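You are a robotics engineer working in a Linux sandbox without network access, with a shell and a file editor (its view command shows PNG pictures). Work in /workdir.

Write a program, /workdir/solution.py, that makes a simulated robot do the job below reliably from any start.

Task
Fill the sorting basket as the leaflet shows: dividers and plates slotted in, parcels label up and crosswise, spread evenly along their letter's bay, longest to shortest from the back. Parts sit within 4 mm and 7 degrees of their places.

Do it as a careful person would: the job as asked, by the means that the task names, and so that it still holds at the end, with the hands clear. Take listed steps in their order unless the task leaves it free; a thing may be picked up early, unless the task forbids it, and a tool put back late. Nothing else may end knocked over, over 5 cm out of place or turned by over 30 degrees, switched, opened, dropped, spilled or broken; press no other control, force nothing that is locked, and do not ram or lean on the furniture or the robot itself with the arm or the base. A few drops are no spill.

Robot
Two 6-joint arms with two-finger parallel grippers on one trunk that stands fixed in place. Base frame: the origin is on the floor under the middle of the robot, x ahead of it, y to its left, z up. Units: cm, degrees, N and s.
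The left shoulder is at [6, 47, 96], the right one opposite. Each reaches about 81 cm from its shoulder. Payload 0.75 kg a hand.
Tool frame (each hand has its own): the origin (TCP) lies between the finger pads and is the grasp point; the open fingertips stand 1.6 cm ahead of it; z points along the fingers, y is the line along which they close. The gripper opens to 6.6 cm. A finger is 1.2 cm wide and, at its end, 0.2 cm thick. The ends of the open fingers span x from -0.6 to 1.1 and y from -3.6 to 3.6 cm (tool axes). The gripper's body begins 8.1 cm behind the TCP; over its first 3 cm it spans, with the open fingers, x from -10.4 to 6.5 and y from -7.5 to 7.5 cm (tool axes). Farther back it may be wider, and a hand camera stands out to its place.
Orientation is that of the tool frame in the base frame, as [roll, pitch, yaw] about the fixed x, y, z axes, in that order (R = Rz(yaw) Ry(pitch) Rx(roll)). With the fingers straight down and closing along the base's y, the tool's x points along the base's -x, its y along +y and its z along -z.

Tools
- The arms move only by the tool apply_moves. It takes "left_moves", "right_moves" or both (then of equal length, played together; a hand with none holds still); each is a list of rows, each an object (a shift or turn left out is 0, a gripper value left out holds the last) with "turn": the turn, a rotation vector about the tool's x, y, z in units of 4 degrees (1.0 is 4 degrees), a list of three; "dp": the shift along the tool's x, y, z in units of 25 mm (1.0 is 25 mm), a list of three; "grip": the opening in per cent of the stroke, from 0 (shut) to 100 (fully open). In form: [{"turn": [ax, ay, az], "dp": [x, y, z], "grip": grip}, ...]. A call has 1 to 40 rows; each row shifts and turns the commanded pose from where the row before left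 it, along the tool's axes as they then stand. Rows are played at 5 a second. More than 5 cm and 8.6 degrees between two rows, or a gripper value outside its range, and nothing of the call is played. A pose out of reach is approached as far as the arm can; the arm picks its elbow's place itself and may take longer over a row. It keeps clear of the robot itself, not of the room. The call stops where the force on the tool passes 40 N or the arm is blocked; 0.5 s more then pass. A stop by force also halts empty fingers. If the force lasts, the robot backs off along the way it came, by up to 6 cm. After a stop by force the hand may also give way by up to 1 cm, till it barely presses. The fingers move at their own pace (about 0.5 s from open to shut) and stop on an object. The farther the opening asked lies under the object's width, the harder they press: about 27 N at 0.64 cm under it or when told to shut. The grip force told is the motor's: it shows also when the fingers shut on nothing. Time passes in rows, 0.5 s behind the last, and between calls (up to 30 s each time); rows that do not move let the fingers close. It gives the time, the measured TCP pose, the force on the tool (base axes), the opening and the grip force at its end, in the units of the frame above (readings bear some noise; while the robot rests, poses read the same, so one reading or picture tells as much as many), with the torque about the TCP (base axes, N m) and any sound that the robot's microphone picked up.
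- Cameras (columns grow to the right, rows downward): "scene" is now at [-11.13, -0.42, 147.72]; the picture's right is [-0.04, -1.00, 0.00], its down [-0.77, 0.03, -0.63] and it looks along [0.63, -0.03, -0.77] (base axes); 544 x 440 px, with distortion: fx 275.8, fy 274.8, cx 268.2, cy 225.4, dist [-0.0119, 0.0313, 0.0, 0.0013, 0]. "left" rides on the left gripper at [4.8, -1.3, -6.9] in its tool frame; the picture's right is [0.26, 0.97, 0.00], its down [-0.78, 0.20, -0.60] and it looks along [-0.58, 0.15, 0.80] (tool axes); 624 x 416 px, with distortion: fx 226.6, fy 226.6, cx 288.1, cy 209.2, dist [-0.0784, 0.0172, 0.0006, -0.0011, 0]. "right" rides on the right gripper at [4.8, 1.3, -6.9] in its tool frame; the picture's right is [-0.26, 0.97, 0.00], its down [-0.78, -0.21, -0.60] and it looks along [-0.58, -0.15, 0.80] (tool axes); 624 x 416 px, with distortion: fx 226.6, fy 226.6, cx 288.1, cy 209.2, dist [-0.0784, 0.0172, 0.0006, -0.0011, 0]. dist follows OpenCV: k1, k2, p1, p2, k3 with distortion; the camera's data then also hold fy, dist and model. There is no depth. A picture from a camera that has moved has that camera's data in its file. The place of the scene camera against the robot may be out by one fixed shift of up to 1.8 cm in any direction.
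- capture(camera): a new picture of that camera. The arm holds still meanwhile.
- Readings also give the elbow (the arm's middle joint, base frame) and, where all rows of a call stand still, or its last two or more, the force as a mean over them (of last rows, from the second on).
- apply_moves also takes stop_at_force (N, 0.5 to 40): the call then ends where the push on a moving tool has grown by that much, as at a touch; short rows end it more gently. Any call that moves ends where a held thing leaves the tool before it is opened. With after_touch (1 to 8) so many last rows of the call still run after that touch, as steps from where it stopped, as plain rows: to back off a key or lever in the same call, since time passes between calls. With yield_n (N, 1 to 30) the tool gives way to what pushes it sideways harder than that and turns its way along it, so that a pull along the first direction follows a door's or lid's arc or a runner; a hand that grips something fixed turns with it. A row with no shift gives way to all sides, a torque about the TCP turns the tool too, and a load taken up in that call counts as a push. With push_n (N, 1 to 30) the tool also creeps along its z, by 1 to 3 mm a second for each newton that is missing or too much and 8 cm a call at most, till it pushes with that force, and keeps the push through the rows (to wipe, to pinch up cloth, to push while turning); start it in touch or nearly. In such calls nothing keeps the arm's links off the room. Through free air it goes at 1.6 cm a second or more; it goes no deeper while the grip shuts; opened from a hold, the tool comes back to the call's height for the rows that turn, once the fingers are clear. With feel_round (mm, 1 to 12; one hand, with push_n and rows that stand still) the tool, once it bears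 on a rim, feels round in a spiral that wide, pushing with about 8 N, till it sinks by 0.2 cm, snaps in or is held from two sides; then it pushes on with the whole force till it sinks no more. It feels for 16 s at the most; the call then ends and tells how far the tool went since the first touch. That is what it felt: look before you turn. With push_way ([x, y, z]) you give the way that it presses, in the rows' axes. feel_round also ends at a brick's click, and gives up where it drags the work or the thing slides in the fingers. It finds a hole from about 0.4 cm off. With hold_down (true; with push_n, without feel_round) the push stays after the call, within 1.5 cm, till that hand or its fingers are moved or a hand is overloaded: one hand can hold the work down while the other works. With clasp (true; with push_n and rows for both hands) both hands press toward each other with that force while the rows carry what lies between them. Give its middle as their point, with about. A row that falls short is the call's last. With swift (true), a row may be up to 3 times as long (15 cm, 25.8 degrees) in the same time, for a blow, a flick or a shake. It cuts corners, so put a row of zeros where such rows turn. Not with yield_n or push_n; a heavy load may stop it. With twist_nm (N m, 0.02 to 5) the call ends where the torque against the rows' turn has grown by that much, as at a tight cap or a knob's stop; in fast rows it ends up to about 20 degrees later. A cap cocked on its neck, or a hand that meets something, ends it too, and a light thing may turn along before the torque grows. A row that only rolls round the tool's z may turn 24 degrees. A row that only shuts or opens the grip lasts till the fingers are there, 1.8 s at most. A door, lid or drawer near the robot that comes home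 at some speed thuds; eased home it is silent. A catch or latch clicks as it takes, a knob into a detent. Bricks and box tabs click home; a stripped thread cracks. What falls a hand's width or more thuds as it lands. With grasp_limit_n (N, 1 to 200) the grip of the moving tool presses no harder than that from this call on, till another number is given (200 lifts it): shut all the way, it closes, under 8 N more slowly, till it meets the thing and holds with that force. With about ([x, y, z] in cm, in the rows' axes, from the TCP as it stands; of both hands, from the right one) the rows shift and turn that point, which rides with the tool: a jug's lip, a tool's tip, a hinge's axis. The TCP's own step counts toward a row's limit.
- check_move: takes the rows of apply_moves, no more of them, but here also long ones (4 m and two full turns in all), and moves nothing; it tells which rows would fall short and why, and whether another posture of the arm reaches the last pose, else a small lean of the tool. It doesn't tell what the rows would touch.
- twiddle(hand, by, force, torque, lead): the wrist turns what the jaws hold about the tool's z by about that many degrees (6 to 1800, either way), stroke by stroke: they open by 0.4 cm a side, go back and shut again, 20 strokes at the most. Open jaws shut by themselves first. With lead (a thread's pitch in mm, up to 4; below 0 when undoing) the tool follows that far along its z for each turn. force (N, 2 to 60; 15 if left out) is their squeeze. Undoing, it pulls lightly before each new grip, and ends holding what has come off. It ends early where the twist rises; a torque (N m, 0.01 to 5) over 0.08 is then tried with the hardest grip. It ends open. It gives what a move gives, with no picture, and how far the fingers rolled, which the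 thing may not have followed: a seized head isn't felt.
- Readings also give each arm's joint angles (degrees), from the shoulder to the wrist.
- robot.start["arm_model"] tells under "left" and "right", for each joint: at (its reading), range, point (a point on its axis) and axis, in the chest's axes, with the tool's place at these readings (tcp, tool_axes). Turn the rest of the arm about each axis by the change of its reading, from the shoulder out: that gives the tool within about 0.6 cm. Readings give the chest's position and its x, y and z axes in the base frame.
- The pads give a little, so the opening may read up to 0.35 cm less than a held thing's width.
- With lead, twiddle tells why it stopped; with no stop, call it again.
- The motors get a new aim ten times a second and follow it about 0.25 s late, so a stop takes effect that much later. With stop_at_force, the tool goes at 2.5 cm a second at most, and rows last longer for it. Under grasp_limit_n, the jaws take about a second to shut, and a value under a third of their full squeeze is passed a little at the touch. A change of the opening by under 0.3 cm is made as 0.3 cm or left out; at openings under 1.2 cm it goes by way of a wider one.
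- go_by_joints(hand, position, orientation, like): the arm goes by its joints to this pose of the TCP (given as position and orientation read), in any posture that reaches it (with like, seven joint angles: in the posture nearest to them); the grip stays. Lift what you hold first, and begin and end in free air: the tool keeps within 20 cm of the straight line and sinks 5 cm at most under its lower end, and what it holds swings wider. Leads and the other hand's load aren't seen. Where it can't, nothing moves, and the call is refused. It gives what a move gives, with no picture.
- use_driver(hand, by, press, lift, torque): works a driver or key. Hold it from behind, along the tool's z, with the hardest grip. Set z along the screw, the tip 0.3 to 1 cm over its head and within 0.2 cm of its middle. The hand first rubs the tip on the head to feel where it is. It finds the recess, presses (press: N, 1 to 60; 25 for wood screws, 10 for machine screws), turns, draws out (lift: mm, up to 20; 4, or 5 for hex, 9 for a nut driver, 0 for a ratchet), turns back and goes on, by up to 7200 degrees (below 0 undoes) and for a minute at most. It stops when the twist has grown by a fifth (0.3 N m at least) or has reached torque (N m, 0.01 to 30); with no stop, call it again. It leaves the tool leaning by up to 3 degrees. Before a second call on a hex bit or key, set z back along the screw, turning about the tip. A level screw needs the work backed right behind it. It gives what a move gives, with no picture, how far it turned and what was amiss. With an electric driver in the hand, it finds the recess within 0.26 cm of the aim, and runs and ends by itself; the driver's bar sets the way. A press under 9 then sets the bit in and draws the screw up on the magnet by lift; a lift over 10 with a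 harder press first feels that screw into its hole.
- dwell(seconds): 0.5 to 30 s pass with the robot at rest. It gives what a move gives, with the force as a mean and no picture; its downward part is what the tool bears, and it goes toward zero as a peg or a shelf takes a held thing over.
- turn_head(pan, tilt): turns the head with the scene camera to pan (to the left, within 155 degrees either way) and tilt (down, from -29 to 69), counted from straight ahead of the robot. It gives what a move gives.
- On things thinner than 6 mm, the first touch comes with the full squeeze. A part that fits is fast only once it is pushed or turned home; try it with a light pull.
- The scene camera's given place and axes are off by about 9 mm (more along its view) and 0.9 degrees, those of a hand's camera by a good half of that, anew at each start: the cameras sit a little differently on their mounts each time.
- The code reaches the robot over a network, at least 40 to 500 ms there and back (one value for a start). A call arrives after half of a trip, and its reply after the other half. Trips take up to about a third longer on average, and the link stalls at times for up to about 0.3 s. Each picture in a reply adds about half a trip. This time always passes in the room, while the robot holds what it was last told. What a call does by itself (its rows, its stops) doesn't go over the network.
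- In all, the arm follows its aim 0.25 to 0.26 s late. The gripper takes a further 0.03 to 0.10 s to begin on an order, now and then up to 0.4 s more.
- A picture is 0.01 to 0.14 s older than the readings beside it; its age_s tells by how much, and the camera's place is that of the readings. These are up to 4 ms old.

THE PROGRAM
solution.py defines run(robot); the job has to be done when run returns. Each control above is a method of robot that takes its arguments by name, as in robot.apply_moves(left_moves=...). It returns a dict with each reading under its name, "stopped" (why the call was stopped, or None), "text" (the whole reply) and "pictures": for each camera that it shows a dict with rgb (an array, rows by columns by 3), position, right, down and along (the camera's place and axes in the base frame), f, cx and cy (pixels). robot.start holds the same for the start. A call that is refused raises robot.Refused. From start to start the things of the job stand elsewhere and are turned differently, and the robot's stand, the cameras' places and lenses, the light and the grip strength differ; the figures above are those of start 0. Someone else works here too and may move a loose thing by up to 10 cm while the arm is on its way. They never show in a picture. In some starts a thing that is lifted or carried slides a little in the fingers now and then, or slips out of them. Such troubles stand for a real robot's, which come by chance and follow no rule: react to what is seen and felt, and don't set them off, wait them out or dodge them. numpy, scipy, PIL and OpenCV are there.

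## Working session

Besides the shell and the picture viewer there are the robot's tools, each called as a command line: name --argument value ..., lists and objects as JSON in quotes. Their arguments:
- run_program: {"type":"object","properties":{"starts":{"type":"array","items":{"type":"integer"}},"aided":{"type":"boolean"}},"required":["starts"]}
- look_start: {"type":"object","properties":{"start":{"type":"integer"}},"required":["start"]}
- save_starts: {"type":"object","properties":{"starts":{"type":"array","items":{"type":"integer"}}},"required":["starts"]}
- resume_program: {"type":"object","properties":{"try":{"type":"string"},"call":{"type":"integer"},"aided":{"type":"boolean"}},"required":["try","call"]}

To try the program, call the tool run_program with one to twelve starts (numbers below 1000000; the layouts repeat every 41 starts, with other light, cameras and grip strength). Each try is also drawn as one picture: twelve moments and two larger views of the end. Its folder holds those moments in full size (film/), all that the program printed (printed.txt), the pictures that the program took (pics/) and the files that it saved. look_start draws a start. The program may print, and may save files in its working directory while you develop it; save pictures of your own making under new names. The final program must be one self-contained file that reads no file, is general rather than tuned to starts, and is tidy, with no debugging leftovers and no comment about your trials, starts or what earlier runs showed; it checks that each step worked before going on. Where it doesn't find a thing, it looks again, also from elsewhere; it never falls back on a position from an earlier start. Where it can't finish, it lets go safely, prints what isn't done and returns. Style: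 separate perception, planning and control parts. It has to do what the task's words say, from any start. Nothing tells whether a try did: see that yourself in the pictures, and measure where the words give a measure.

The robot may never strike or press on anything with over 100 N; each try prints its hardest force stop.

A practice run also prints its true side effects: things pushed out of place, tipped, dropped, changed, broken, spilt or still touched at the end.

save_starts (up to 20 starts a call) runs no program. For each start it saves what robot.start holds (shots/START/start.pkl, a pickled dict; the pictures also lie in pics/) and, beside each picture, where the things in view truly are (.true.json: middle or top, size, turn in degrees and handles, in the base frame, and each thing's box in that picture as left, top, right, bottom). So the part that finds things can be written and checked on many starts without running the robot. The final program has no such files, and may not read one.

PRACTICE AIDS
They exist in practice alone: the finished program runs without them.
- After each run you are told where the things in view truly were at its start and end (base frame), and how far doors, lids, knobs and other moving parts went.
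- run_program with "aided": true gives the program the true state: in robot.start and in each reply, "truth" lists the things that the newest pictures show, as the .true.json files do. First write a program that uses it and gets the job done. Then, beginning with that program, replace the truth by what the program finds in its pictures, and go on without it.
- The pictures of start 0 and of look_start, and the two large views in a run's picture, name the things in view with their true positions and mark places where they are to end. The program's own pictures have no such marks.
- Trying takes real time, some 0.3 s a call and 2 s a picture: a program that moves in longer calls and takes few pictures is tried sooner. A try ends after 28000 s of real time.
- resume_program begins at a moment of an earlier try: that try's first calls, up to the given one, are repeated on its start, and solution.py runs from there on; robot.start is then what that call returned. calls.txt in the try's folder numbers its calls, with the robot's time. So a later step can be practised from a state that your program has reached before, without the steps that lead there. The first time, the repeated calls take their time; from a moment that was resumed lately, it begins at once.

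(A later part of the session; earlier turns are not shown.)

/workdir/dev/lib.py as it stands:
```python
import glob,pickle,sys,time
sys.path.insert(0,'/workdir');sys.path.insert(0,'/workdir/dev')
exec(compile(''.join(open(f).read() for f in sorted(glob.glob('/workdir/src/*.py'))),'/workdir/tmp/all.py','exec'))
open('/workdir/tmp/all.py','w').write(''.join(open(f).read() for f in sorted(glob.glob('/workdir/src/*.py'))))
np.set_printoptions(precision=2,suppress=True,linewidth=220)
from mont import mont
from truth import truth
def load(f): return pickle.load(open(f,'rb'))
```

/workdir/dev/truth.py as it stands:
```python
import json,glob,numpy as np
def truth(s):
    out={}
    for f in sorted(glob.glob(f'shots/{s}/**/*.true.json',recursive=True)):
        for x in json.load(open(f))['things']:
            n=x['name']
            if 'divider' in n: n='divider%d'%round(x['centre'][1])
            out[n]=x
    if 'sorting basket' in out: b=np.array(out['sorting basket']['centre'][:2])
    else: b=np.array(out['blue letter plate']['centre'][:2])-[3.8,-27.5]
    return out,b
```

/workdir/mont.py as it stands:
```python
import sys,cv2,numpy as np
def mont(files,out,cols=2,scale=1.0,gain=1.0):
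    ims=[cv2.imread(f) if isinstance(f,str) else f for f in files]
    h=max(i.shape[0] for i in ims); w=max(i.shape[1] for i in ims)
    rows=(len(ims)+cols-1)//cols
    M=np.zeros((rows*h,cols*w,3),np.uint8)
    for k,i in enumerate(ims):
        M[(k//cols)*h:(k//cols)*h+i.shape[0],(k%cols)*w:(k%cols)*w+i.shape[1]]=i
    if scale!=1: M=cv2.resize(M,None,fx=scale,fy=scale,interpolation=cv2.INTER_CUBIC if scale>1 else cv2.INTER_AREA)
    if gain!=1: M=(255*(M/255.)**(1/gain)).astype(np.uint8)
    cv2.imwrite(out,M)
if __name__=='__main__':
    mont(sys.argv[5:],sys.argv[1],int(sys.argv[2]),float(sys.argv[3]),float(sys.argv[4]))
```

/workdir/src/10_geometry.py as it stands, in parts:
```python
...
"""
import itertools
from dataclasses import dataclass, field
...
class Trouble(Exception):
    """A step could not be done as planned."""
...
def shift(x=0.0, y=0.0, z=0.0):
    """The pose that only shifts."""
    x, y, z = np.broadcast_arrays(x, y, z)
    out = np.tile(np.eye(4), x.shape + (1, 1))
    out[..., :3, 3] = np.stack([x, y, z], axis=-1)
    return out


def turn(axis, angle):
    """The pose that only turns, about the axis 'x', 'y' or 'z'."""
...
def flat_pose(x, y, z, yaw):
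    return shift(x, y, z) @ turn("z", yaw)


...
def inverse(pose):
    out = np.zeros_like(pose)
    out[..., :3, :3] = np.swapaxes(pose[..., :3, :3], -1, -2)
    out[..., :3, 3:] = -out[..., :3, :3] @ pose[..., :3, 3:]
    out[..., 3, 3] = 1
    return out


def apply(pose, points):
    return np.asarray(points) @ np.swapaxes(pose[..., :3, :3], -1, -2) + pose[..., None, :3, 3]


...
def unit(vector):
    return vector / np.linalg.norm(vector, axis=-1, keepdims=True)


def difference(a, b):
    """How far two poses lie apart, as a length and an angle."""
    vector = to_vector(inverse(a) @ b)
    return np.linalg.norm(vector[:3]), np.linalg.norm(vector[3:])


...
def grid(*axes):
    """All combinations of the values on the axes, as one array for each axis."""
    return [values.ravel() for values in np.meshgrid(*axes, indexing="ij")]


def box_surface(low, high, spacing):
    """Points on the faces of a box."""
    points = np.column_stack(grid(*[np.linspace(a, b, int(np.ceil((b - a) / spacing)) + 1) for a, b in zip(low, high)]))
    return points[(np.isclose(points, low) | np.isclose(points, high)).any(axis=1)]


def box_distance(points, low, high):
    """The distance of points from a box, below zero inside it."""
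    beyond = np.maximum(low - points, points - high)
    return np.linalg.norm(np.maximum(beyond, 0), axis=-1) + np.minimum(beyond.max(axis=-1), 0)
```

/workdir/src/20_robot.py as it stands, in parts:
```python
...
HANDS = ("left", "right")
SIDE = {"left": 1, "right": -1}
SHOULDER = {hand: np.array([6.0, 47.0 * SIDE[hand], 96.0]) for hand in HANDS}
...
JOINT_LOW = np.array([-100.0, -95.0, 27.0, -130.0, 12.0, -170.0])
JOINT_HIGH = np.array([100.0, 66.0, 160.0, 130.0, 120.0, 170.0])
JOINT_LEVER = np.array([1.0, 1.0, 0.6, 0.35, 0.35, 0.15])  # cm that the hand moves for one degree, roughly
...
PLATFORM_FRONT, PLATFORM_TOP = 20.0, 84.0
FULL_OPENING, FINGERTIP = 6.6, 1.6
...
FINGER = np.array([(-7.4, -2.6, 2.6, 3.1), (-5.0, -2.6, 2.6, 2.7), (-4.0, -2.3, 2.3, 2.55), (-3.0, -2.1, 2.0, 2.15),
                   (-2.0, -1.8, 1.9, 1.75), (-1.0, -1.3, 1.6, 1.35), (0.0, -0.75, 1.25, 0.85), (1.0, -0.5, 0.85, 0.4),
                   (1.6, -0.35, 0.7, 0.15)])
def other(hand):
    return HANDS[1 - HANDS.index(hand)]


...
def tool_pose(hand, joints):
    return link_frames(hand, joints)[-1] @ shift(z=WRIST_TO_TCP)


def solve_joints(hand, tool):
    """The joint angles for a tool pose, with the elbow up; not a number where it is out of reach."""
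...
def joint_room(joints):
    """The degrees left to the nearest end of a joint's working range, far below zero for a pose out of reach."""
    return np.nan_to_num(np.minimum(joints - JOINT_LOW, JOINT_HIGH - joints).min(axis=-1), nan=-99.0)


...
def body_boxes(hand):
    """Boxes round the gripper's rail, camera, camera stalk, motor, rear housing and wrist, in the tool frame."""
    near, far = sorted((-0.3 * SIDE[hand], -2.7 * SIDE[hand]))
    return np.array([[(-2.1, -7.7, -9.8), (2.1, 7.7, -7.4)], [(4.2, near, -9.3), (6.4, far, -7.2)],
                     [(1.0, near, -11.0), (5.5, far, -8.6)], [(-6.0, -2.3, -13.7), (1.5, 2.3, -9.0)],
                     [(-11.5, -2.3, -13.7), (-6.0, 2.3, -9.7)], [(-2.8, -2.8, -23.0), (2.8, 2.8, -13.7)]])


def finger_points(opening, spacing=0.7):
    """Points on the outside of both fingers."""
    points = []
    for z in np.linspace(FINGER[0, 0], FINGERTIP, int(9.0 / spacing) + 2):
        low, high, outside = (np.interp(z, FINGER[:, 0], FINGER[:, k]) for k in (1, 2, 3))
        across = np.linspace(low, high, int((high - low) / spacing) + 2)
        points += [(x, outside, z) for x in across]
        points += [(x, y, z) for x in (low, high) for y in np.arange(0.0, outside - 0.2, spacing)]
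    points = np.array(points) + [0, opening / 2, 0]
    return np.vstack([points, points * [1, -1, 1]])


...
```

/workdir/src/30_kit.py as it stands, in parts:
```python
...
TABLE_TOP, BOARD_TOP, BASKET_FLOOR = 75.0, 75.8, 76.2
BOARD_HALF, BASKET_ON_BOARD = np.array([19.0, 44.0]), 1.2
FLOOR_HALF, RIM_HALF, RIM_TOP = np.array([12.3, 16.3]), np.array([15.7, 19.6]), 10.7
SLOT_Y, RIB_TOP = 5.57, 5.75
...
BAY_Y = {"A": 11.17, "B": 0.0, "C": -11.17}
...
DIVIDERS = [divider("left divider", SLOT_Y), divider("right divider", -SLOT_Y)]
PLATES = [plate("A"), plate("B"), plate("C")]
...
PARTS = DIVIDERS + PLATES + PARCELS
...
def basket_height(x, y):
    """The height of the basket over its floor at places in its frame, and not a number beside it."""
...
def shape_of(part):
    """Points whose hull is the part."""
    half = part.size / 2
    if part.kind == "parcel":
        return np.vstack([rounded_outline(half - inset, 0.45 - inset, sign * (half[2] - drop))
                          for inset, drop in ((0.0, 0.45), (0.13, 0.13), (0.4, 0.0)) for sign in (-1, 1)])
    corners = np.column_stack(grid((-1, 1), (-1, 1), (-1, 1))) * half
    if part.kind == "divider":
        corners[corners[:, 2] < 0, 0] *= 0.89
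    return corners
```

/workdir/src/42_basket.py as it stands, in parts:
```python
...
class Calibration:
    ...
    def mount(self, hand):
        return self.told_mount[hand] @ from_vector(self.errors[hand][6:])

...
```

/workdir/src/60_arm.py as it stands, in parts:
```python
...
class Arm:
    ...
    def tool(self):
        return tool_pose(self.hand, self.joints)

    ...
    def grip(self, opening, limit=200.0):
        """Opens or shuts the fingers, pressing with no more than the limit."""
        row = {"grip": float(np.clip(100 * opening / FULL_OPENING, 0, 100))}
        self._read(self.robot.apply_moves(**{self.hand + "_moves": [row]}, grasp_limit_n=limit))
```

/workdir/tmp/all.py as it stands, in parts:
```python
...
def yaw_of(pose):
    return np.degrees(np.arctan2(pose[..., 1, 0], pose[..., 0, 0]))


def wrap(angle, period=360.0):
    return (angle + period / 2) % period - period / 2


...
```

```bash
cd /workdir
python3 - <<'EOF'
import re
s=open('src/10_geometry.py').read()
s=s.replace('''def box_surface(low, high, spacing):
    """Points on the faces of a box."""
    points = np.column_stack(grid(*[np.linspace(a, b, int(np.ceil((b - a) / spacing)) + 1) for a, b in zip(low, high)]))
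    return points[(np.isclose(points, low) | np.isclose(points, high)).any(axis=1)]
''','''def box_edges(low, high, spacing):
    """Points on the edges of a box."""
    points = np.column_stack(grid(*[np.linspace(a, b, int(np.ceil((b - a) / spacing)) + 1) for a, b in zip(low, high)]))
    return points[(np.isclose(points, low) | np.isclose(points, high)).sum(axis=1) >= 2]


def box_corners(half):
    return np.column_stack(grid((-1, 1), (-1, 1), (-1, 1))) * half
''')
open('src/10_geometry.py','w').write(s)
s=open('src/20_robot.py').read()
i=s.index('def finger_points')
s=s[:i]+'''def finger_section(z):
    return [np.interp(z, FINGER[:, 0], FINGER[:, k]) for k in (1, 2, 3)]


def finger_points(opening):
    """Points on the edges of both fingers, for one opening or for many."""
    z = np.r_[np.arange(-7.4, 0, 0.8), np.arange(0, FINGERTIP + 0.1, 0.4)]
    low, high, outside = finger_section(z)
    edges = ((low, 0 * z), (high, 0 * z), (low, outside), (high, outside), ((low + high) / 2, outside))
    points = np.vstack([np.column_stack([x, y, z]) for x, y in edges])
    points = points + np.multiply.outer(opening, [[0, 0.5, 0]])
    return np.concatenate([points, points * [1, -1, 1]], axis=-2)


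BODY_POINTS = {hand: np.vstack([box_edges(low, high, 0.8 if high[2] > -13 else 2.0) for low, high in body_boxes(hand)])
               for hand in HANDS}


def gripper_points(hand, opening):
    fingers = finger_points(opening)
    body = np.broadcast_to(BODY_POINTS[hand], fingers.shape[:-2] + BODY_POINTS[hand].shape)
    return np.concatenate([fingers, body], axis=-2)


def gripper_distance(hand, points, narrowest, widest):
    """The distance of points in the tool frame from a gripper whose fingers move between two openings."""
    x, y, z = np.moveaxis(points, -1, 0)
    low, high, outside = finger_section(z)
    beyond = np.stack([np.maximum(low - x, x - high), np.maximum(narrowest / 2 - abs(y), abs(y) - widest / 2 - outside),
                       np.maximum(FINGER[0, 0] - z, z - FINGERTIP)])
    distance = 0.93 * np.linalg.norm(np.maximum(beyond, 0), axis=0)
    for box in body_boxes(hand):
        distance = np.minimum(distance, box_distance(points, *box))
    return distance


'''
open('src/20_robot.py','w').write(s)
s=open('src/30_kit.py').read()
s=s.replace("corners = np.column_stack(grid((-1, 1), (-1, 1), (-1, 1))) * half","corners = box_corners(half)")
open('src/30_kit.py','w').write(s)
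EOF
cat > src/35_world.py <<'EOF'
class World:
    """What is known of the room: where the basket stands and where each part lies."""

    def __init__(self, basket):
        self.home = self.basket = basket
        self.poses = {}  # of the parts that are at rest
        self.stands = []  # each as a pose and half its size

    @property
    def board(self):
        return self.home @ shift(-BASKET_ON_BOARD, 0, BOARD_TOP - BASKET_FLOOR)

    def target(self, part):
        return self.basket @ part.place

    def in_basket(self, pose):
        return (abs((inverse(self.basket) @ pose)[:2, 3]) < RIM_HALF).all()

    def move_basket(self, basket):
        """The basket has moved with all that is in it."""
        for part, pose in self.poses.items():
            if self.in_basket(pose):
                self.poses[part] = basket @ inverse(self.basket) @ pose
        self.basket = basket

    @staticmethod
    def _local(frame, places):
        return np.moveaxis((places[..., :2] - frame[:2, 3]) @ frame[:2, :2], -1, 0)

    def ground(self, places):
        """The height of the table, the board or the basket's floor at these places."""
        height = np.full(places.shape[:-1], TABLE_TOP)
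        for frame, half in ((self.board, BOARD_HALF), (self.basket, FLOOR_HALF)):
            x, y = self._local(frame, places)
            height = np.where((abs(x) < half[0]) & (abs(y) < half[1]), frame[2, 3], height)
        return height

    def fixtures(self, places):
        """The height of the basket's walls, the leaflet and the robot's own stand, and 0 elsewhere."""
        wall = np.nan_to_num(basket_height(*self._local(self.basket, places)))
        x, y = self._local(self.board, places)
        leaflet = np.minimum(TABLE_TOP + (x - LEAFLET_FOOT) * LEAFLET_SLOPE, LEAFLET_TOP)
        shoulder = np.hypot(places[..., 0] - SHOULDER["left"][0], abs(places[..., 1]) - SHOULDER["left"][1])
        return np.max([(wall > 0) * (BASKET_FLOOR + wall), (x > LEAFLET_FOOT) * (y > LEAFLET_SIDE) * leaflet,
                       (places[..., 0] < PLATFORM_FRONT) * PLATFORM_TOP, (shoulder < 11) * 104.0], axis=0)

    def boxes(self, without=None):
        """The board's lip, the stands and the parts at rest, each as a pose and half its size."""
        lip = (self.board @ shift(BOARD_HALF[0], 0, LIP_HALF[2]), LIP_HALF)
        return [lip] + self.stands + [(pose, part.size / 2) for part, pose in self.poses.items() if part is not without]


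EOF
python3 - <<'EOF'
s=open('/workdir/src/30_kit.py').read()
s=s.replace('''BOARD_HALF, BASKET_ON_BOARD = np.array([19.0, 44.0]), 1.2
''','''BOARD_HALF, LIP_HALF, BASKET_ON_BOARD = np.array([19.0, 44.0]), np.array([0.5, 44.0, 1.5]), 1.2
LEAFLET_FOOT, LEAFLET_SIDE, LEAFLET_SLOPE, LEAFLET_TOP = 23.0, 8.0, 1.8, 103.0  # from the middle of the board
''')
open('/workdir/src/30_kit.py','w').write(s)
EOF
cat > src/50_routes.py <<'EOF'
# ======================================================================================================================
# Planning: obstacles, routes and viewpoints
# ======================================================================================================================

class Obstacles:
    """The room as a map of heights, which tells how far points are from touching anything."""

    CELL, CORNER, CELLS = 0.25, np.array([5.0, -72.0]), np.array([400, 576])
    MARGINS = np.array([0.0, 0.25, 0.5, 0.75, 1.0, 1.5, 2.25, 3.0], np.float32)
    GROUND_GRACE = 0.4  # the hand may come this much nearer to the ground than to other things

    def __init__(self, world, without=None):
        places = self.CORNER + self.CELL * (np.moveaxis(np.indices(self.CELLS), 0, -1) + 0.5)
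        height = np.maximum(world.ground(places) - self.GROUND_GRACE, world.fixtures(places)).astype(np.float32)
        for pose, half in world.boxes(without):
            corners = apply(pose, box_corners(half))
            cells = (corners[:, 1::-1] - self.CORNER[::-1]) / self.CELL - 0.5
            top = cv2.fillConvexPoly(np.zeros_like(height), cv2.convexHull(np.round(8 * cells).astype(np.int32)),
                                     float(corners[:, 2].max()), shift=3)
            height = np.maximum(height, top)
        self.heights = np.stack([self._widened(height, margin) for margin in self.MARGINS], axis=-1)

    def _widened(self, height, margin):
        steps = np.arange(-margin, margin + 0.01, self.CELL)
        return cv2.dilate(height, (np.hypot(*np.meshgrid(steps, steps)) < margin + 0.05).astype(np.uint8))

    def around(self, points):
        """The greatest height within each of the margins of these points."""
        cells = np.clip(((points[..., :2] - self.CORNER) / self.CELL).astype(int), 0, self.CELLS - 1)
        return self.heights[cells[..., 0], cells[..., 1]]

    def clearance(self, points):
        """The least clearance of each set of points."""
        gaps = points[..., 2:].astype(np.float32) - self.around(points)
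        return np.minimum(gaps.min(axis=-2), self.MARGINS).max(axis=-1)


def plan_route(obstacles, hand, start, goal, points, margin=2.9):
    """Joint angles that take these points of the tool frame from the start to the goal, over all obstacles."""
    ends = obstacles.clearance(apply(tool_pose(hand, np.array([start, goal])), points))
    best, best_lack = None, np.inf
    raisings = [np.array([0, -by, bend * by, 0, -(bend - 1) * by, 0]) for by in (5, 10, 17, 26) for bend in (0, 0.6)]
    choices = itertools.product([np.zeros(6)] + raisings, repeat=2)
    for first, last in sorted(choices, key=lambda pair: -pair[0][1] - pair[1][1]):
        corners = np.array([start, *np.clip([start + first, goal + last], JOINT_LOW - 4, JOINT_HIGH + 4), goal])
        along = np.r_[0, np.cumsum(np.linalg.norm(np.diff(corners, axis=0) * JOINT_LEVER, axis=1) + 1e-6)]
        stations = np.linspace(0, along[-1], int(along[-1] / 1.2) + 2)
        path = np.column_stack([np.interp(stations, along, column) for column in corners.T])
        wanted = np.minimum(ends[0] + 0.25 * (stations - 2).clip(0), ends[1] + 0.25 * (stations[::-1] - 2).clip(0))
        clearance = obstacles.clearance(apply(tool_pose(hand, path), points))
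        lack = (np.minimum(wanted, margin) - clearance).max() + 10 * (clearance.min() < min(0.2, *ends))
        if lack < best_lack:
            best, best_lack = corners[1:], lack
        if lack < 0.3:
            break
    if best_lack > 2.0:
        raise Trouble(f"no free route for the {hand} arm")
    return best


@dataclass
class Viewpoints:
    joints: np.ndarray
    tilt: np.ndarray
    distance: np.ndarray
    sight: np.ndarray  # the direction from the camera to what it looks at


def find_viewpoints(obstacles, hand, mount, target, distances, points, lowest=0.0):
    """Postures from which the hand's camera has a free look at a target, past its own fingers."""
    tilt, azimuth, roll, distance = grid((0, 13, 26, 39, 52), range(0, 360, 30), range(0, 360, 30), distances)
    sights = shift(*target) @ turn("z", azimuth) @ turn("y", 180 - tilt) @ turn("z", roll) @ shift(z=-distance)
    tools = sights @ inverse(shift(*mount[:3, 3]) @ turn("y", -14) @ turn("x", -5 * SIDE[hand]))
    joints = solve_joints(hand, tools)
    usable = np.nonzero((joint_room(joints) > 4) & ((tilt > 0) | (azimuth == 0)))[0]
    room = apply(tools[usable], points)
    rays = target - np.linspace(2.5, 20, 24)[:, None] * sights[usable, None, :3, 2]
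    usable = usable[(obstacles.clearance(room) > 2.2) & (room[..., 2].min(axis=1, initial=np.inf) > lowest)
                    & (obstacles.clearance(rays) > 0.2)]
    return Viewpoints(joints[usable], tilt[usable], distance[usable], sights[usable, :3, 2])


def travel(joints, start):
    return np.linalg.norm((joints - start) * JOINT_LEVER, axis=-1)


EOF
cat > src/52_grips.py <<'EOF'
# ======================================================================================================================
# Planning: grips, handovers and the way of a part to its place
# ======================================================================================================================

PAD = np.array([0.15, 0.0, 0.9])  # where the fingers press, in the tool frame
LEAST_CLEARANCE = 0.24


@dataclass
class Grips:
    """Ways to hold a part: the tool's poses in the part's frame, and what each costs."""
    poses: np.ndarray
    widths: np.ndarray
    costs: np.ndarray

    def __getitem__(self, index):
        return Grips(self.poses[index], self.widths[index], self.costs[index])

    def charged(self, costs):
        return Grips(self.poses, self.widths, self.costs + costs)

    def possible(self, most=None):
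        """The numbers of the cheapest grips that can be used."""
        return np.argsort(self.costs)[:np.isfinite(self.costs).sum()][:most]


@functools.cache
def grips_of(part):
    """All the grips that hold a part by two opposite faces."""
    length, width, height = part.size
    if part.kind == "parcel":
        along = [x for x in (0, 0.7, -0.7, 1.4, -1.4, 2.1, -2.1) if abs(x) < length / 2 - 0.8]
        levels = [z for z in (0, 0.4, -0.4) if abs(z) < height / 2 - 0.45]
        spots = [(1, (x, 0, z), 0.35 * abs(x) + 0.3 * abs(z)) for x in along for z in levels]
        spots += [(2, (x, 0, 0), 1.0 + 0.35 * abs(x)) for x in along]
        spots += [(0, (0, 0, z), 0.5 + 0.3 * abs(z)) for z in levels if length < FULL_OPENING - 1]
    elif part.kind == "divider":
        spots = [(1, (x, 0, 1.9), 0.03 * x * x) for x in (0, 2, -2, 4, -4, 6, -6, 8, -8)]
    else:
        spots = [(1, (0, 0, z), 0.0) for z in (1.3,)] + [(0, (0, 0, z), 1.0) for z in (1.5, 0.3)]
    closing = {0: turn("z", 90), 1: np.eye(4), 2: turn("x", 90)}
    angle, roll = grid(range(0, 360, 10), (0, 180))
    turns = turn("y", angle) @ turn("z", roll) @ shift(*-PAD)
    grips = Grips(np.concatenate([shift(*spot) @ closing[axis] @ turns for axis, spot, _ in spots]),
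                  np.repeat([part.size[axis] for axis, _, _ in spots], len(turns)),
                  np.repeat([cost for _, _, cost in spots], len(turns)))
    body = apply(grips.poses, np.vstack(list(BODY_POINTS.values())))
    return grips[box_distance(body, -part.size / 2, part.size / 2).min(axis=1) > 0.8]


def held_points(part, grip):
    """Points on the edges of a held part, in the tool frame."""
    return apply(inverse(grip), box_edges(-part.size / 2, part.size / 2, 0.9))


@dataclass
class Reach:
    """How a hand takes a part from a resting pose, or leaves it there."""
    hand: str
    pose: np.ndarray
    grip: np.ndarray
    width: float
    tool: np.ndarray
    opening: float
    lift: float


def way_up(hand, part, tool, lift, loaded):
    """Tool poses that lead up from a grip: a part goes straight up, and empty fingers first draw back."""
    rise = np.linspace(0, lift, 7)
    straight = {"parcel": 2.0, "plate": 4.0, "divider": 8.0}[part.kind] if loaded else 3.0
    poses = np.repeat(tool[..., None, :, :], len(rise), axis=-3)
    inward = unit((SHOULDER[hand] - poses[..., :3, 3]) * [1, 1, 0])
    back = np.minimum(rise, 0.0 if loaded else 3.0)[:, None]
    poses[..., :3, 3] += ((rise[:, None] - back) * [0, 0, 1] - back * poses[..., :3, 2]
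                          + 0.14 * (rise - straight).clip(0)[:, None] * inward)
    return poses


class Access:
    """The cheapest way for a hand to use each grip on a part at one resting pose.

    Where the hand has no room to stand square to a parcel, it tips the parcel over one of its lower edges.
    """

    def __init__(self, obstacles, hand, part, pose, grips, tipping_cost=0.12):
        self.obstacles, self.hand, self.part, self.pose, self.grips = obstacles, hand, part, pose, grips
        self.height = abs(pose[2, :3]) @ part.size
        ring = pose[:3, 3] + np.column_stack(grid((-4, 0, 4), (-4, 0, 4), (0,)))
        top = obstacles.around(np.vstack([ring, apply(pose, box_corners(part.size / 2))]))[:, -1].max()
        self.lift = np.clip(top + 2.0 - (pose[2, 3] - self.height / 2), 6.0, 13.0)
        self.costs = np.full(len(grips.costs), np.inf)
        self.tools, self.openings = pose @ grips.poses, grips.widths.copy()
        usable = (abs(self.tools[:, 2, 1]) < 0.35) & (self.tools[:, 2, 2] < -0.25) & np.isfinite(grips.costs)
        tips = (0, 7, -7, 13, -13, 19, -19, 25, -25) if part.kind == "parcel" else (0,)
        for tip, (gap, gap_cost) in itertools.product(tips, ((1.0, 0.0), (0.45, 0.8))):
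            least = tipping_cost * abs(tip) + gap_cost
            self._improve(np.nonzero(usable & (self.costs > least + 0.3))[0], tip, gap, least)

    def _tipped(self, index, tip):
        tools = self.pose @ self.grips.poses[index]
        toward = np.degrees(np.arctan2(tools[:, 1, 1], tools[:, 0, 1]))
        edge = (shift(*self.pose[:3, 3]) @ turn("z", toward)
                @ shift(np.sign(tip) * (self.grips.widths[index] / 2 - 0.35), 0, 0.35 - self.height / 2))
        return edge @ turn("y", tip) @ inverse(edge) @ tools

    def _improve(self, index, tip, gap, least):
        tools, widths = self._tipped(index, tip), self.grips.widths[index]
        openings = np.minimum(widths + 2 * max(gap, 0.3 + 0.8 * self.height * abs(np.sin(np.radians(tip)))), FULL_OPENING)
        empty, loaded = (way_up(self.hand, self.part, tools, self.lift, loaded) for loaded in (False, True))
        joints = solve_joints(self.hand, np.concatenate([empty, loaded], axis=1))
        lean = np.degrees(np.arccos(np.clip(-(self.pose @ self.grips.poses[index])[:, 2, 2], -1, 1)))
        costs = least + 0.02 * lean + joint_cost(joints)
        good = np.nonzero(costs < self.costs[index])[0]
        good = good[self.obstacles.clearance(apply(tools[good], gripper_points(self.hand, openings[good])))
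                    > LEAST_CLEARANCE]
        if not len(good):
            return
        carried = gripper_points(self.hand, widths[good])
        if self.part.kind == "parcel":
            carried = np.concatenate([carried, held_points(self.part, self.grips.poses[index[good]])], axis=1)
        clearance = np.minimum(
            self.obstacles.clearance(apply(empty[good], gripper_points(self.hand, openings[good])[:, None])).min(axis=1),
            self.obstacles.clearance(apply(loaded[good, 1:], carried[:, None])).min(axis=1))
        costs[good] += np.where(clearance > LEAST_CLEARANCE, 5.0 * (1.0 - clearance).clip(0) ** 2, np.inf)
        good = good[costs[good] < self.costs[index[good]]]
        self.costs[index[good]], self.tools[index[good]] = costs[good], tools[good]
        self.openings[index[good]] = openings[good]

    def charged(self):
        return self.grips.charged(self.costs)

    def reach(self, number):
        return Reach(self.hand, self.pose, self.grips.poses[number], self.grips.widths[number], self.tools[number],
                     self.openings[number], self.lift)


def joint_cost(joints):
    """What it costs to go through these postures: more near the ends of the ranges, and infinite beyond them."""
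    room = joint_room(joints).min(axis=-1)
    smooth = np.nan_to_num(abs(np.diff(joints, axis=-2)).max(axis=(-1, -2))) < 60
    return np.where((room > 0) & smooth, 1.5 * (1 - room / 14).clip(0) ** 2, np.inf)


@dataclass
class Handover:
    """How the other hand takes a held part over in the air."""
    hand: str  # the hand that takes it
    pose: np.ndarray  # of the part
    grip: np.ndarray
    width: float


HANDOVER_GAP, HANDOVER_BACK = 0.7, 7.0


def hands_apart(giver, given, taken):
    """How far apart two hands stay while one closes in on a part and the other lets go of it."""
    distance = np.inf
    for hand, mine, theirs in ((giver, given, taken), (other(giver), taken, given)):
        points = gripper_points(other(hand), np.minimum(theirs.widths + HANDOVER_GAP, FULL_OPENING))[:, ::2]
        for back in (0.0, 2.5):
            near = apply(inverse(mine.poses) @ theirs.poses @ shift(z=-back), points)
            widths = mine.widths[:, None]
            distance = np.minimum(distance, gripper_distance(hand, near, widths, widths + 2 * HANDOVER_GAP).min(axis=1))
    return distance


def meeting_pose(obstacles, world, part, giver, given, taken):
    """A pose of the part over the basket at which both hands reach their grips, with its cost."""
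    x, y, z, yaw, pitch, roll = grid((-7, 0), (-6, 0, 6), (101, 107), range(0, 360, 30), (-60, -30, 0, 30, 60),
                                     range(0, 360, 30))
    poses = shift(min(world.basket[0, 3], 44) + x, y, z) @ turn("z", yaw) @ turn("y", pitch) @ turn("x", roll)
    tools = {giver: poses @ given, other(giver): poses @ taken}
    ways = {hand: tools[hand][:, None] @ shift(z=[0, -HANDOVER_BACK]) for hand in HANDS}
    joints = {hand: solve_joints(hand, ways[hand]) for hand in HANDS}
    costs = 0.04 * (z - 101) + 0.01 * abs(y) + sum(joint_cost(joints[hand]) for hand in HANDS)
    for hand in HANDS:
        costs = costs + 0.004 * np.nan_to_num(abs(joints[hand][:, 0, [3, 5]]).sum(axis=1))
        costs[tools[hand][:, 1, 2] * SIDE[hand] > -0.35] = np.inf
    for best in np.argsort(costs)[:min(np.isfinite(costs).sum(), 60)]:
        points = [apply(ways[hand][best], gripper_points(hand, FULL_OPENING)).reshape(-1, 3) for hand in HANDS]
        if obstacles.clearance(np.vstack(points + [apply(poses[best], box_corners(part.size / 2))])) > 2.9:
            return poses[best], costs[best]
    return None, np.inf


@dataclass
class Plan:
    cost: float = np.inf
    number: int = 0  # of the grip that it begins with
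    step: object = None  # what to do next with the part in the hand: a Reach or a Handover


class Planner:
    """Finds how a part gets to its place: at once, through the other hand, or by way of a rest and a new grip."""

    HANDOVER_COST, REST_COST = 5.0, 6.0

    def __init__(self, world, part, target):
        self.world, self.part, self.target = world, part, target
        self.obstacles = Obstacles(world, without=part)
        self.grips = grips_of(part)
        self.arrival = functools.cache(lambda hand: self._access(hand, target, self.grips))

    def _access(self, hand, pose, grips, **options):
        return Access(self.obstacles, hand, self.part, pose, grips, **options)

    def _leave(self, hand, held, pose, extra=0.0):
        access = self._access(hand, pose, held)
        costs = access.charged().costs + extra
        best = np.argmin(costs)
        return Plan(costs[best], best, access.reach(best))

    def _pass(self, hand, held, wanted, extra=0.0):
        """The best handover from one of the held grips to one of the wanted ones."""
        first, second = grid(held.possible(250), wanted.possible(250))
        given, taken = held.poses[first], wanted.poses[second]
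        apart = np.linalg.norm(apply(given, [PAD]) - apply(taken, [PAD]), axis=-1)[:, 0]
        crossed = abs((given[:, :3, 1] * taken[:, :3, 1]).sum(axis=1)) < 0.5
        wrists = np.linalg.norm(apply(given, [(0, 0, -10)]) - apply(taken, [(0, 0, -10)]), axis=-1)[:, 0]
        costs = np.where((crossed | (apart > 1.6)) & (wrists > 14), held.costs[first] + wanted.costs[second], np.inf)
        order = np.argsort(costs)[:np.isfinite(costs).sum()][:4000]
        plan, tried = Plan(), 0
        for batch in np.array_split(order, len(order) // 300 + 1):
            if not len(batch) or costs[batch[0]] + self.HANDOVER_COST + extra + 1.0 > plan.cost:
                break
            room = hands_apart(hand, held[first[batch]], wanted[second[batch]])
            totals = np.where(room > 0.45, costs[batch] + 4.0 * (1.3 - room).clip(0) ** 2, np.inf)
            for k in np.argsort(totals)[:min(np.isfinite(totals).sum(), 3)]:
                total, pair = totals[k] + self.HANDOVER_COST + extra, batch[k]
                if total + 1.0 < plan.cost and tried < 12:
                    tried += 1
                    pose, cost = meeting_pose(self.obstacles, self.world, self.part, hand, given[pair], taken[pair])
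                    if total + cost < plan.cost:
                        step = Handover(other(hand), pose, taken[pair], wanted.widths[second[pair]])
                        plan = Plan(total + cost, first[pair], step)
        return plan

    def _rest_poses(self, hand):
        """Free places for the part that this hand may well reach, the roomiest and nearest first."""
        world, part = self.world, self.part
        if part.kind != "parcel":
            others = [world.target(p) for p in PARTS if p.kind == part.kind and p is not part]
            return [pose for pose in others if all(difference(pose, taken)[0] > 2 for taken in world.poses.values())]
        frames = [world.basket @ shift(x, y) for x in (-4, 0, 4) for y in BAY_Y.values()]
        frames += [world.board @ shift(x, y) for x in range(-12, 13, 3) for y in range(-39, 40, 3) if abs(y) > 25]
        poses = (np.array(frames)[:, None] @ flat_pose(0, 0, part.size[2] / 2, np.arange(0, 360, 90))).reshape(-1, 4, 4)
        outline = box_edges(-part.size / 2 - [0.5, 1.5, 0], part.size / 2 + [0.5, 1.5, 0], 0.6)
        points = apply(poses, outline[outline[:, 2] < 0.01 - part.size[2] / 2])
        free = (self.obstacles.around(points) < points[..., 2:] + 0.1).all(axis=1) * Obstacles.MARGINS
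        costs = 0.05 * abs(np.linalg.norm(poses[:, :3, 3] - SHOULDER[hand], axis=1) - 45) - 0.5 * free.max(axis=1)
        costs = np.where((free.max(axis=1) > 0) & np.array([difference(p, self.target)[0] > 1 for p in poses]), costs, np.inf)
        return list(poses[np.argsort(costs)[:np.isfinite(costs).sum()]])

    def _onward(self, hand, pose):
        """What it costs this hand to bring the part from a rest to its place."""
        arrival = self.arrival(hand).charged()
        return self._access(hand, pose, arrival[arrival.possible(60)]).charged().costs.min(initial=np.inf)

    def _by_rest(self, hand, held):
        plan = Plan()
        for finisher in HANDS:
            if not len(self.arrival(finisher).charged().possible()):
                continue
            rests = self._rest_poses(finisher)
            near = [pose for pose in rests if np.linalg.norm(pose[:3, 3] - SHOULDER[hand]) < 72]
            for pose in near[:24]:
                option = self._leave(hand, held[held.possible(150)], pose, self.REST_COST)
                if option.cost < plan.cost:
                    option.cost += self._onward(finisher, pose)
                    option.number = held.possible(150)[option.number]
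                    plan = min(plan, option, key=lambda p: p.cost)
            if finisher != hand and not np.isfinite(plan.cost):
                for pose in rests[:6]:
                    extra = self.REST_COST + self._onward(finisher, pose)
                    if extra + self.HANDOVER_COST + 3.0 < plan.cost:
                        wanted = self._access(finisher, pose, self.grips).charged()
                        plan = min(plan, self._pass(hand, held, wanted, extra), key=lambda p: p.cost)
        return plan

    def _best(self, holds):
        """The best of the hands that can hold the part, with its plan. Simple ways are tried first."""
        ways = ((0.0, lambda hand, held: self._leave(hand, held, self.target)),
                (self.HANDOVER_COST + 5.0, lambda hand, held: self._pass(hand, held, self.arrival(other(hand)).charged())),
                (self.REST_COST + 12.0, self._by_rest))
        best_hand, best = None, Plan()
        for (worth_it, way), (hand, held) in itertools.product(ways, holds.items()):
            if len(held.possible()) and best.cost > worth_it + held.costs.min():
                plan = way(hand, held)
                if plan.cost < best.cost:
                    best_hand, best = hand, plan
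        if best_hand is None:
            raise Trouble(f"no way to bring the {self.part.name} to its place")
        return best_hand, best

    def from_rest(self, pose, hands=HANDS):
        """How to take the part up."""
        picks = {hand: self._access(hand, pose, self.grips, tipping_cost=0.25) for hand in hands}
        hand, self.plan = self._best({hand: access.charged() for hand, access in picks.items()})
        return picks[hand].reach(self.plan.number)

    def from_hand(self, hand, grip, width):
        """What to do with the part that a hand holds."""
        self.plan = self._best({hand: Grips(grip[None], np.array([width]), np.zeros(1))})[1]
        return self.plan.step


EOF
sed -i 's/^import itertools$/import functools\nimport itertools/' src/10_geometry.py
python3 - <<'EOF'
exec(open('/workdir/dev/lib.py').read())
import os;os.chdir('/workdir')
T,b=truth(31)
for k,v in T.items(): print(k,v['centre'],v['size'],v.get('yaw'),v.get('tilt'))
EOF
```

```text
divider-35 [40.0, -35.0, 79.7] [0.4, 27.2, 7.8] -90.0 0
divider-40 [40.0, -40.2, 79.7] [0.4, 27.2, 7.8] -90.0 0
blue letter plate [45.0, -26.5, 78.5] [4.0, 0.4, 5.5] -90.0 0
green letter plate [54.0, -26.5, 78.5] [4.0, 0.4, 5.5] -90.0 0
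yellow letter plate [49.5, -26.5, 78.5] [4.0, 0.4, 5.5] -90.0 0
thick parcel [43.5, 41.8, 77.8] [8.9, 4.9, 4.0] 93.0 0
flat parcel [35.5, -27.0, 76.7] [7.7, 4.1, 1.9] -98.0 180
roll parcel [26.5, 27.5, 77.0] [6.5, 3.0, 2.4] -78.0 0
tiny parcel [49.8, 39.4, 76.7] [4.7, 2.9, 1.8] -65.0 0
long parcel [26.5, 38.5, 77.3] [9.1, 4.5, 3.0] -95.0 180
short parcel [44.2, 27.8, 77.1] [6.9, 3.9, 2.6] -86.0 0
slim parcel [34.6, 42.6, 76.8] [5.5, 2.9, 2.0] -174.0 0
wide parcel [26.5, -27.0, 77.1] [8.5, 5.3, 2.6] -83.0 0
square parcel [35.3, 28.5, 77.4] [6.1, 4.9, 3.2] -94.0 180
stubby parcel [61.7, 14.2, 76.4] [4.9, 3.3, 2.8] -50.0 0
sorting basket [41.2, 1.0, 82.2] [39.4, 31.4, 12.8] -90.0 0
```

```bash
cd /workdir && cat >> src/30_kit.py <<'EOF'
def stand_of(part, pose):
    """The wooden stand that holds a divider or a plate at first, as a pose and half its size."""
    half = np.array([11.0, 1.1, 1.0]) if part.kind == "divider" else np.array([2.5, 1.0, 0.7])
    return flat_pose(*pose[:2, 3], BOARD_TOP + half[2], yaw_of(pose)), half


EOF
cat > dev/aid.py <<'EOF'

# ---- dev: truth helpers
BY_NAME={p.name:p for p in PARTS};BY_NAME.update({'blue letter plate':PLATES[0],'green letter plate':PLATES[1],'yellow letter plate':PLATES[2]})
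def true_pose(t):
    if 'divider' in t['name']: return flat_pose(*t['centre'],wrap(t['yaw']+90,180))
    return flat_pose(*t['centre'],t['yaw'])@turn('x',180 if t.get('tilt',0)>135 else 0)
def true_world(things,b=None):
    things=list(things)
    for t in things:
        if t['name']=='sorting basket': b=t['centre'][:2]
    w=World(flat_pose(*b,BASKET_FLOOR,0))
    D=sorted([t for t in things if 'divider' in t['name']],key=lambda t:-t['centre'][1])
    for p,t in list(zip(DIVIDERS,D))+[(BY_NAME[t['name']],t) for t in things if t['name'] in BY_NAME]:
        w.poses[p]=true_pose(t)
        if p.kind!='parcel': w.stands.append(stand_of(p,w.poses[p]))
    return w
EOF
cat >> dev/lib.py <<'EOF'
exec(open('/workdir/dev/aid.py').read())
EOF
cat > dev/t2.py <<'EOF'
exec(open('/workdir/dev/lib.py').read())
def lean(r): 
    G=r.pose@r.grip
    return 'l%d/t%d'%(round(np.degrees(np.arccos(np.clip(-G[2,2],-1,1)))),round(difference(G,r.tool)[1]))
def ax(g): return 'xyz'[np.argmax(abs(g[:3,1]))]
def sim(s,verbose=True):
    T,b=truth(s);w=true_world(T.values(),b);out=[]
    miss=[p.name for p in PARTS if p not in w.poses]
    x=max(40,b[0]-13);w.basket=flat_pose(x,b[1]+np.clip(-3-b[1],-2,2),BASKET_FLOOR,0);t0=time.time()
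    for p in PARTS:
        if p not in w.poses: continue
        txt=p.name.split()[0 if p.kind!='plate' else 1]+':'
        try:
            for it in range(4):
                P=Planner(w,p,w.target(p));r=P.from_rest(w.poses[p]);h,g,wd=r.hand,r.grip,r.width
                txt+=' %.0f %s%s(%s)'%(P.plan.cost,h[0],ax(g),lean(r))
                for k in range(3):
                    st=P.from_hand(h,g,wd)
                    if isinstance(st,Handover): h,g,wd=st.hand,st.grip,st.width;txt+='>>%s%s'%(h[0],ax(g))
                    else: break
                w.poses[p]=st.pose;done=difference(st.pose,w.target(p))[0]<.01
                txt+='->%s(%s)'%('T' if done else 'R%d,%d'%tuple(st.pose[:2,3]),lean(st))
                if done: break
        except Trouble as e:
            txt+=' FAIL';w.poses[p]=w.target(p)
        out.append(txt)
    print(s,b,miss,'%.0fs'%(time.time()-t0),' | '.join(out),flush=True)
if __name__=='__main__':
    for s in map(int,sys.argv[1:]): sim(s)
EOF
python3 dev/t2.py 31 0 20
```

```text
31 [41.2  1. ] [] 12s left: 2 ry(l20/t0)->T(l20/t0) | right: 0 ry(l0/t0)->T(l0/t0) | A: 11 ry(l50/t0)->R55,-1(l50/t0) 3 ly(l60/t0)->T(l60/t0) | B: 2 ry(l50/t0)->T(l50/t0) | C: 1 ry(l30/t0)->T(l30/t0) | thick: 3 ly(l0/t0)->T(l0/t13) | flat: 10 ry(l20/t0)>>ly->T(l0/t7) | tiny: 4 ly(l0/t0)->T(l0/t19) | roll: 2 ly(l0/t0)->T(l0/t0) | long: FAIL | short: 1 ly(l10/t0)->T(l10/t0) | slim: 2 ly(l0/t0)->T(l0/t13) | wide: 5 ry(l10/t7)->T(l10/t13) | square: 7 ly(l0/t0)>>ry->T(l0/t0) | stubby: FAIL
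0 [56.2  1. ] [] 20s left: 2 ry(l30/t0)->T(l30/t0) | right: 0 ry(l0/t0)->T(l0/t0) | A: FAIL | B: 12 rx(l30/t0)->R58,-12(l30/t0) 3 rx(l60/t0)->T(l60/t0) | C: 3 ry(l40/t0)->T(l40/t0) | thick: 3 ly(l0/t0)->T(l0/t13) | flat: 10 ry(l20/t0)>>ly->T(l0/t7) | tiny: 9 ly(l0/t13)->T(l0/t19) | roll: 1 ly(l0/t0)->T(l0/t0) | long: 12 ly(l0/t0)>>ry->T(l10/t13) | short: 1 ly(l10/t0)->T(l10/t0) | slim: 3 ly(l10/t0)->T(l10/t13) | wide: 4 ry(l10/t0)->T(l10/t13) | square: 7 ly(l0/t0)>>ry->T(l0/t0) | stubby: 23 ly(l30/t0)>>ry->R43,-29(l40/t0) 3 ry(l0/t0)->T(l0/t13)
20 [ 41.2 -14. ] ['stubby parcel'] 18s left: 0 ry(l0/t0)->T(l0/t0) | right: 0 ry(l0/t0)->T(l0/t0) | A: 2 ry(l50/t0)->T(l50/t0) | B: 1 ry(l30/t0)->T(l30/t0) | C: 0 ry(l0/t0)->T(l0/t0) | thick: 5 ly(l0/t0)->T(l0/t13) | flat: 10 ry(l0/t0)>>ly->T(l0/t7) | tiny: 7 ly(l10/t0)->T(l10/t19) | roll: 3 ly(l10/t0)->T(l10/t0) | long: 12 ly(l10/t0)>>ry->T(l0/t13) | short: 10 ly(l20/t0)->T(l20/t25) | slim: 18 ly(l40/t0)>>ry->R37,-41(l30/t0) 2 ry(l0/t0)->T(l0/t13) | wide: 4 ry(l0/t7)->T(l0/t13) | square: 7 ly(l10/t0)>>ry->T(l0/t0)
```

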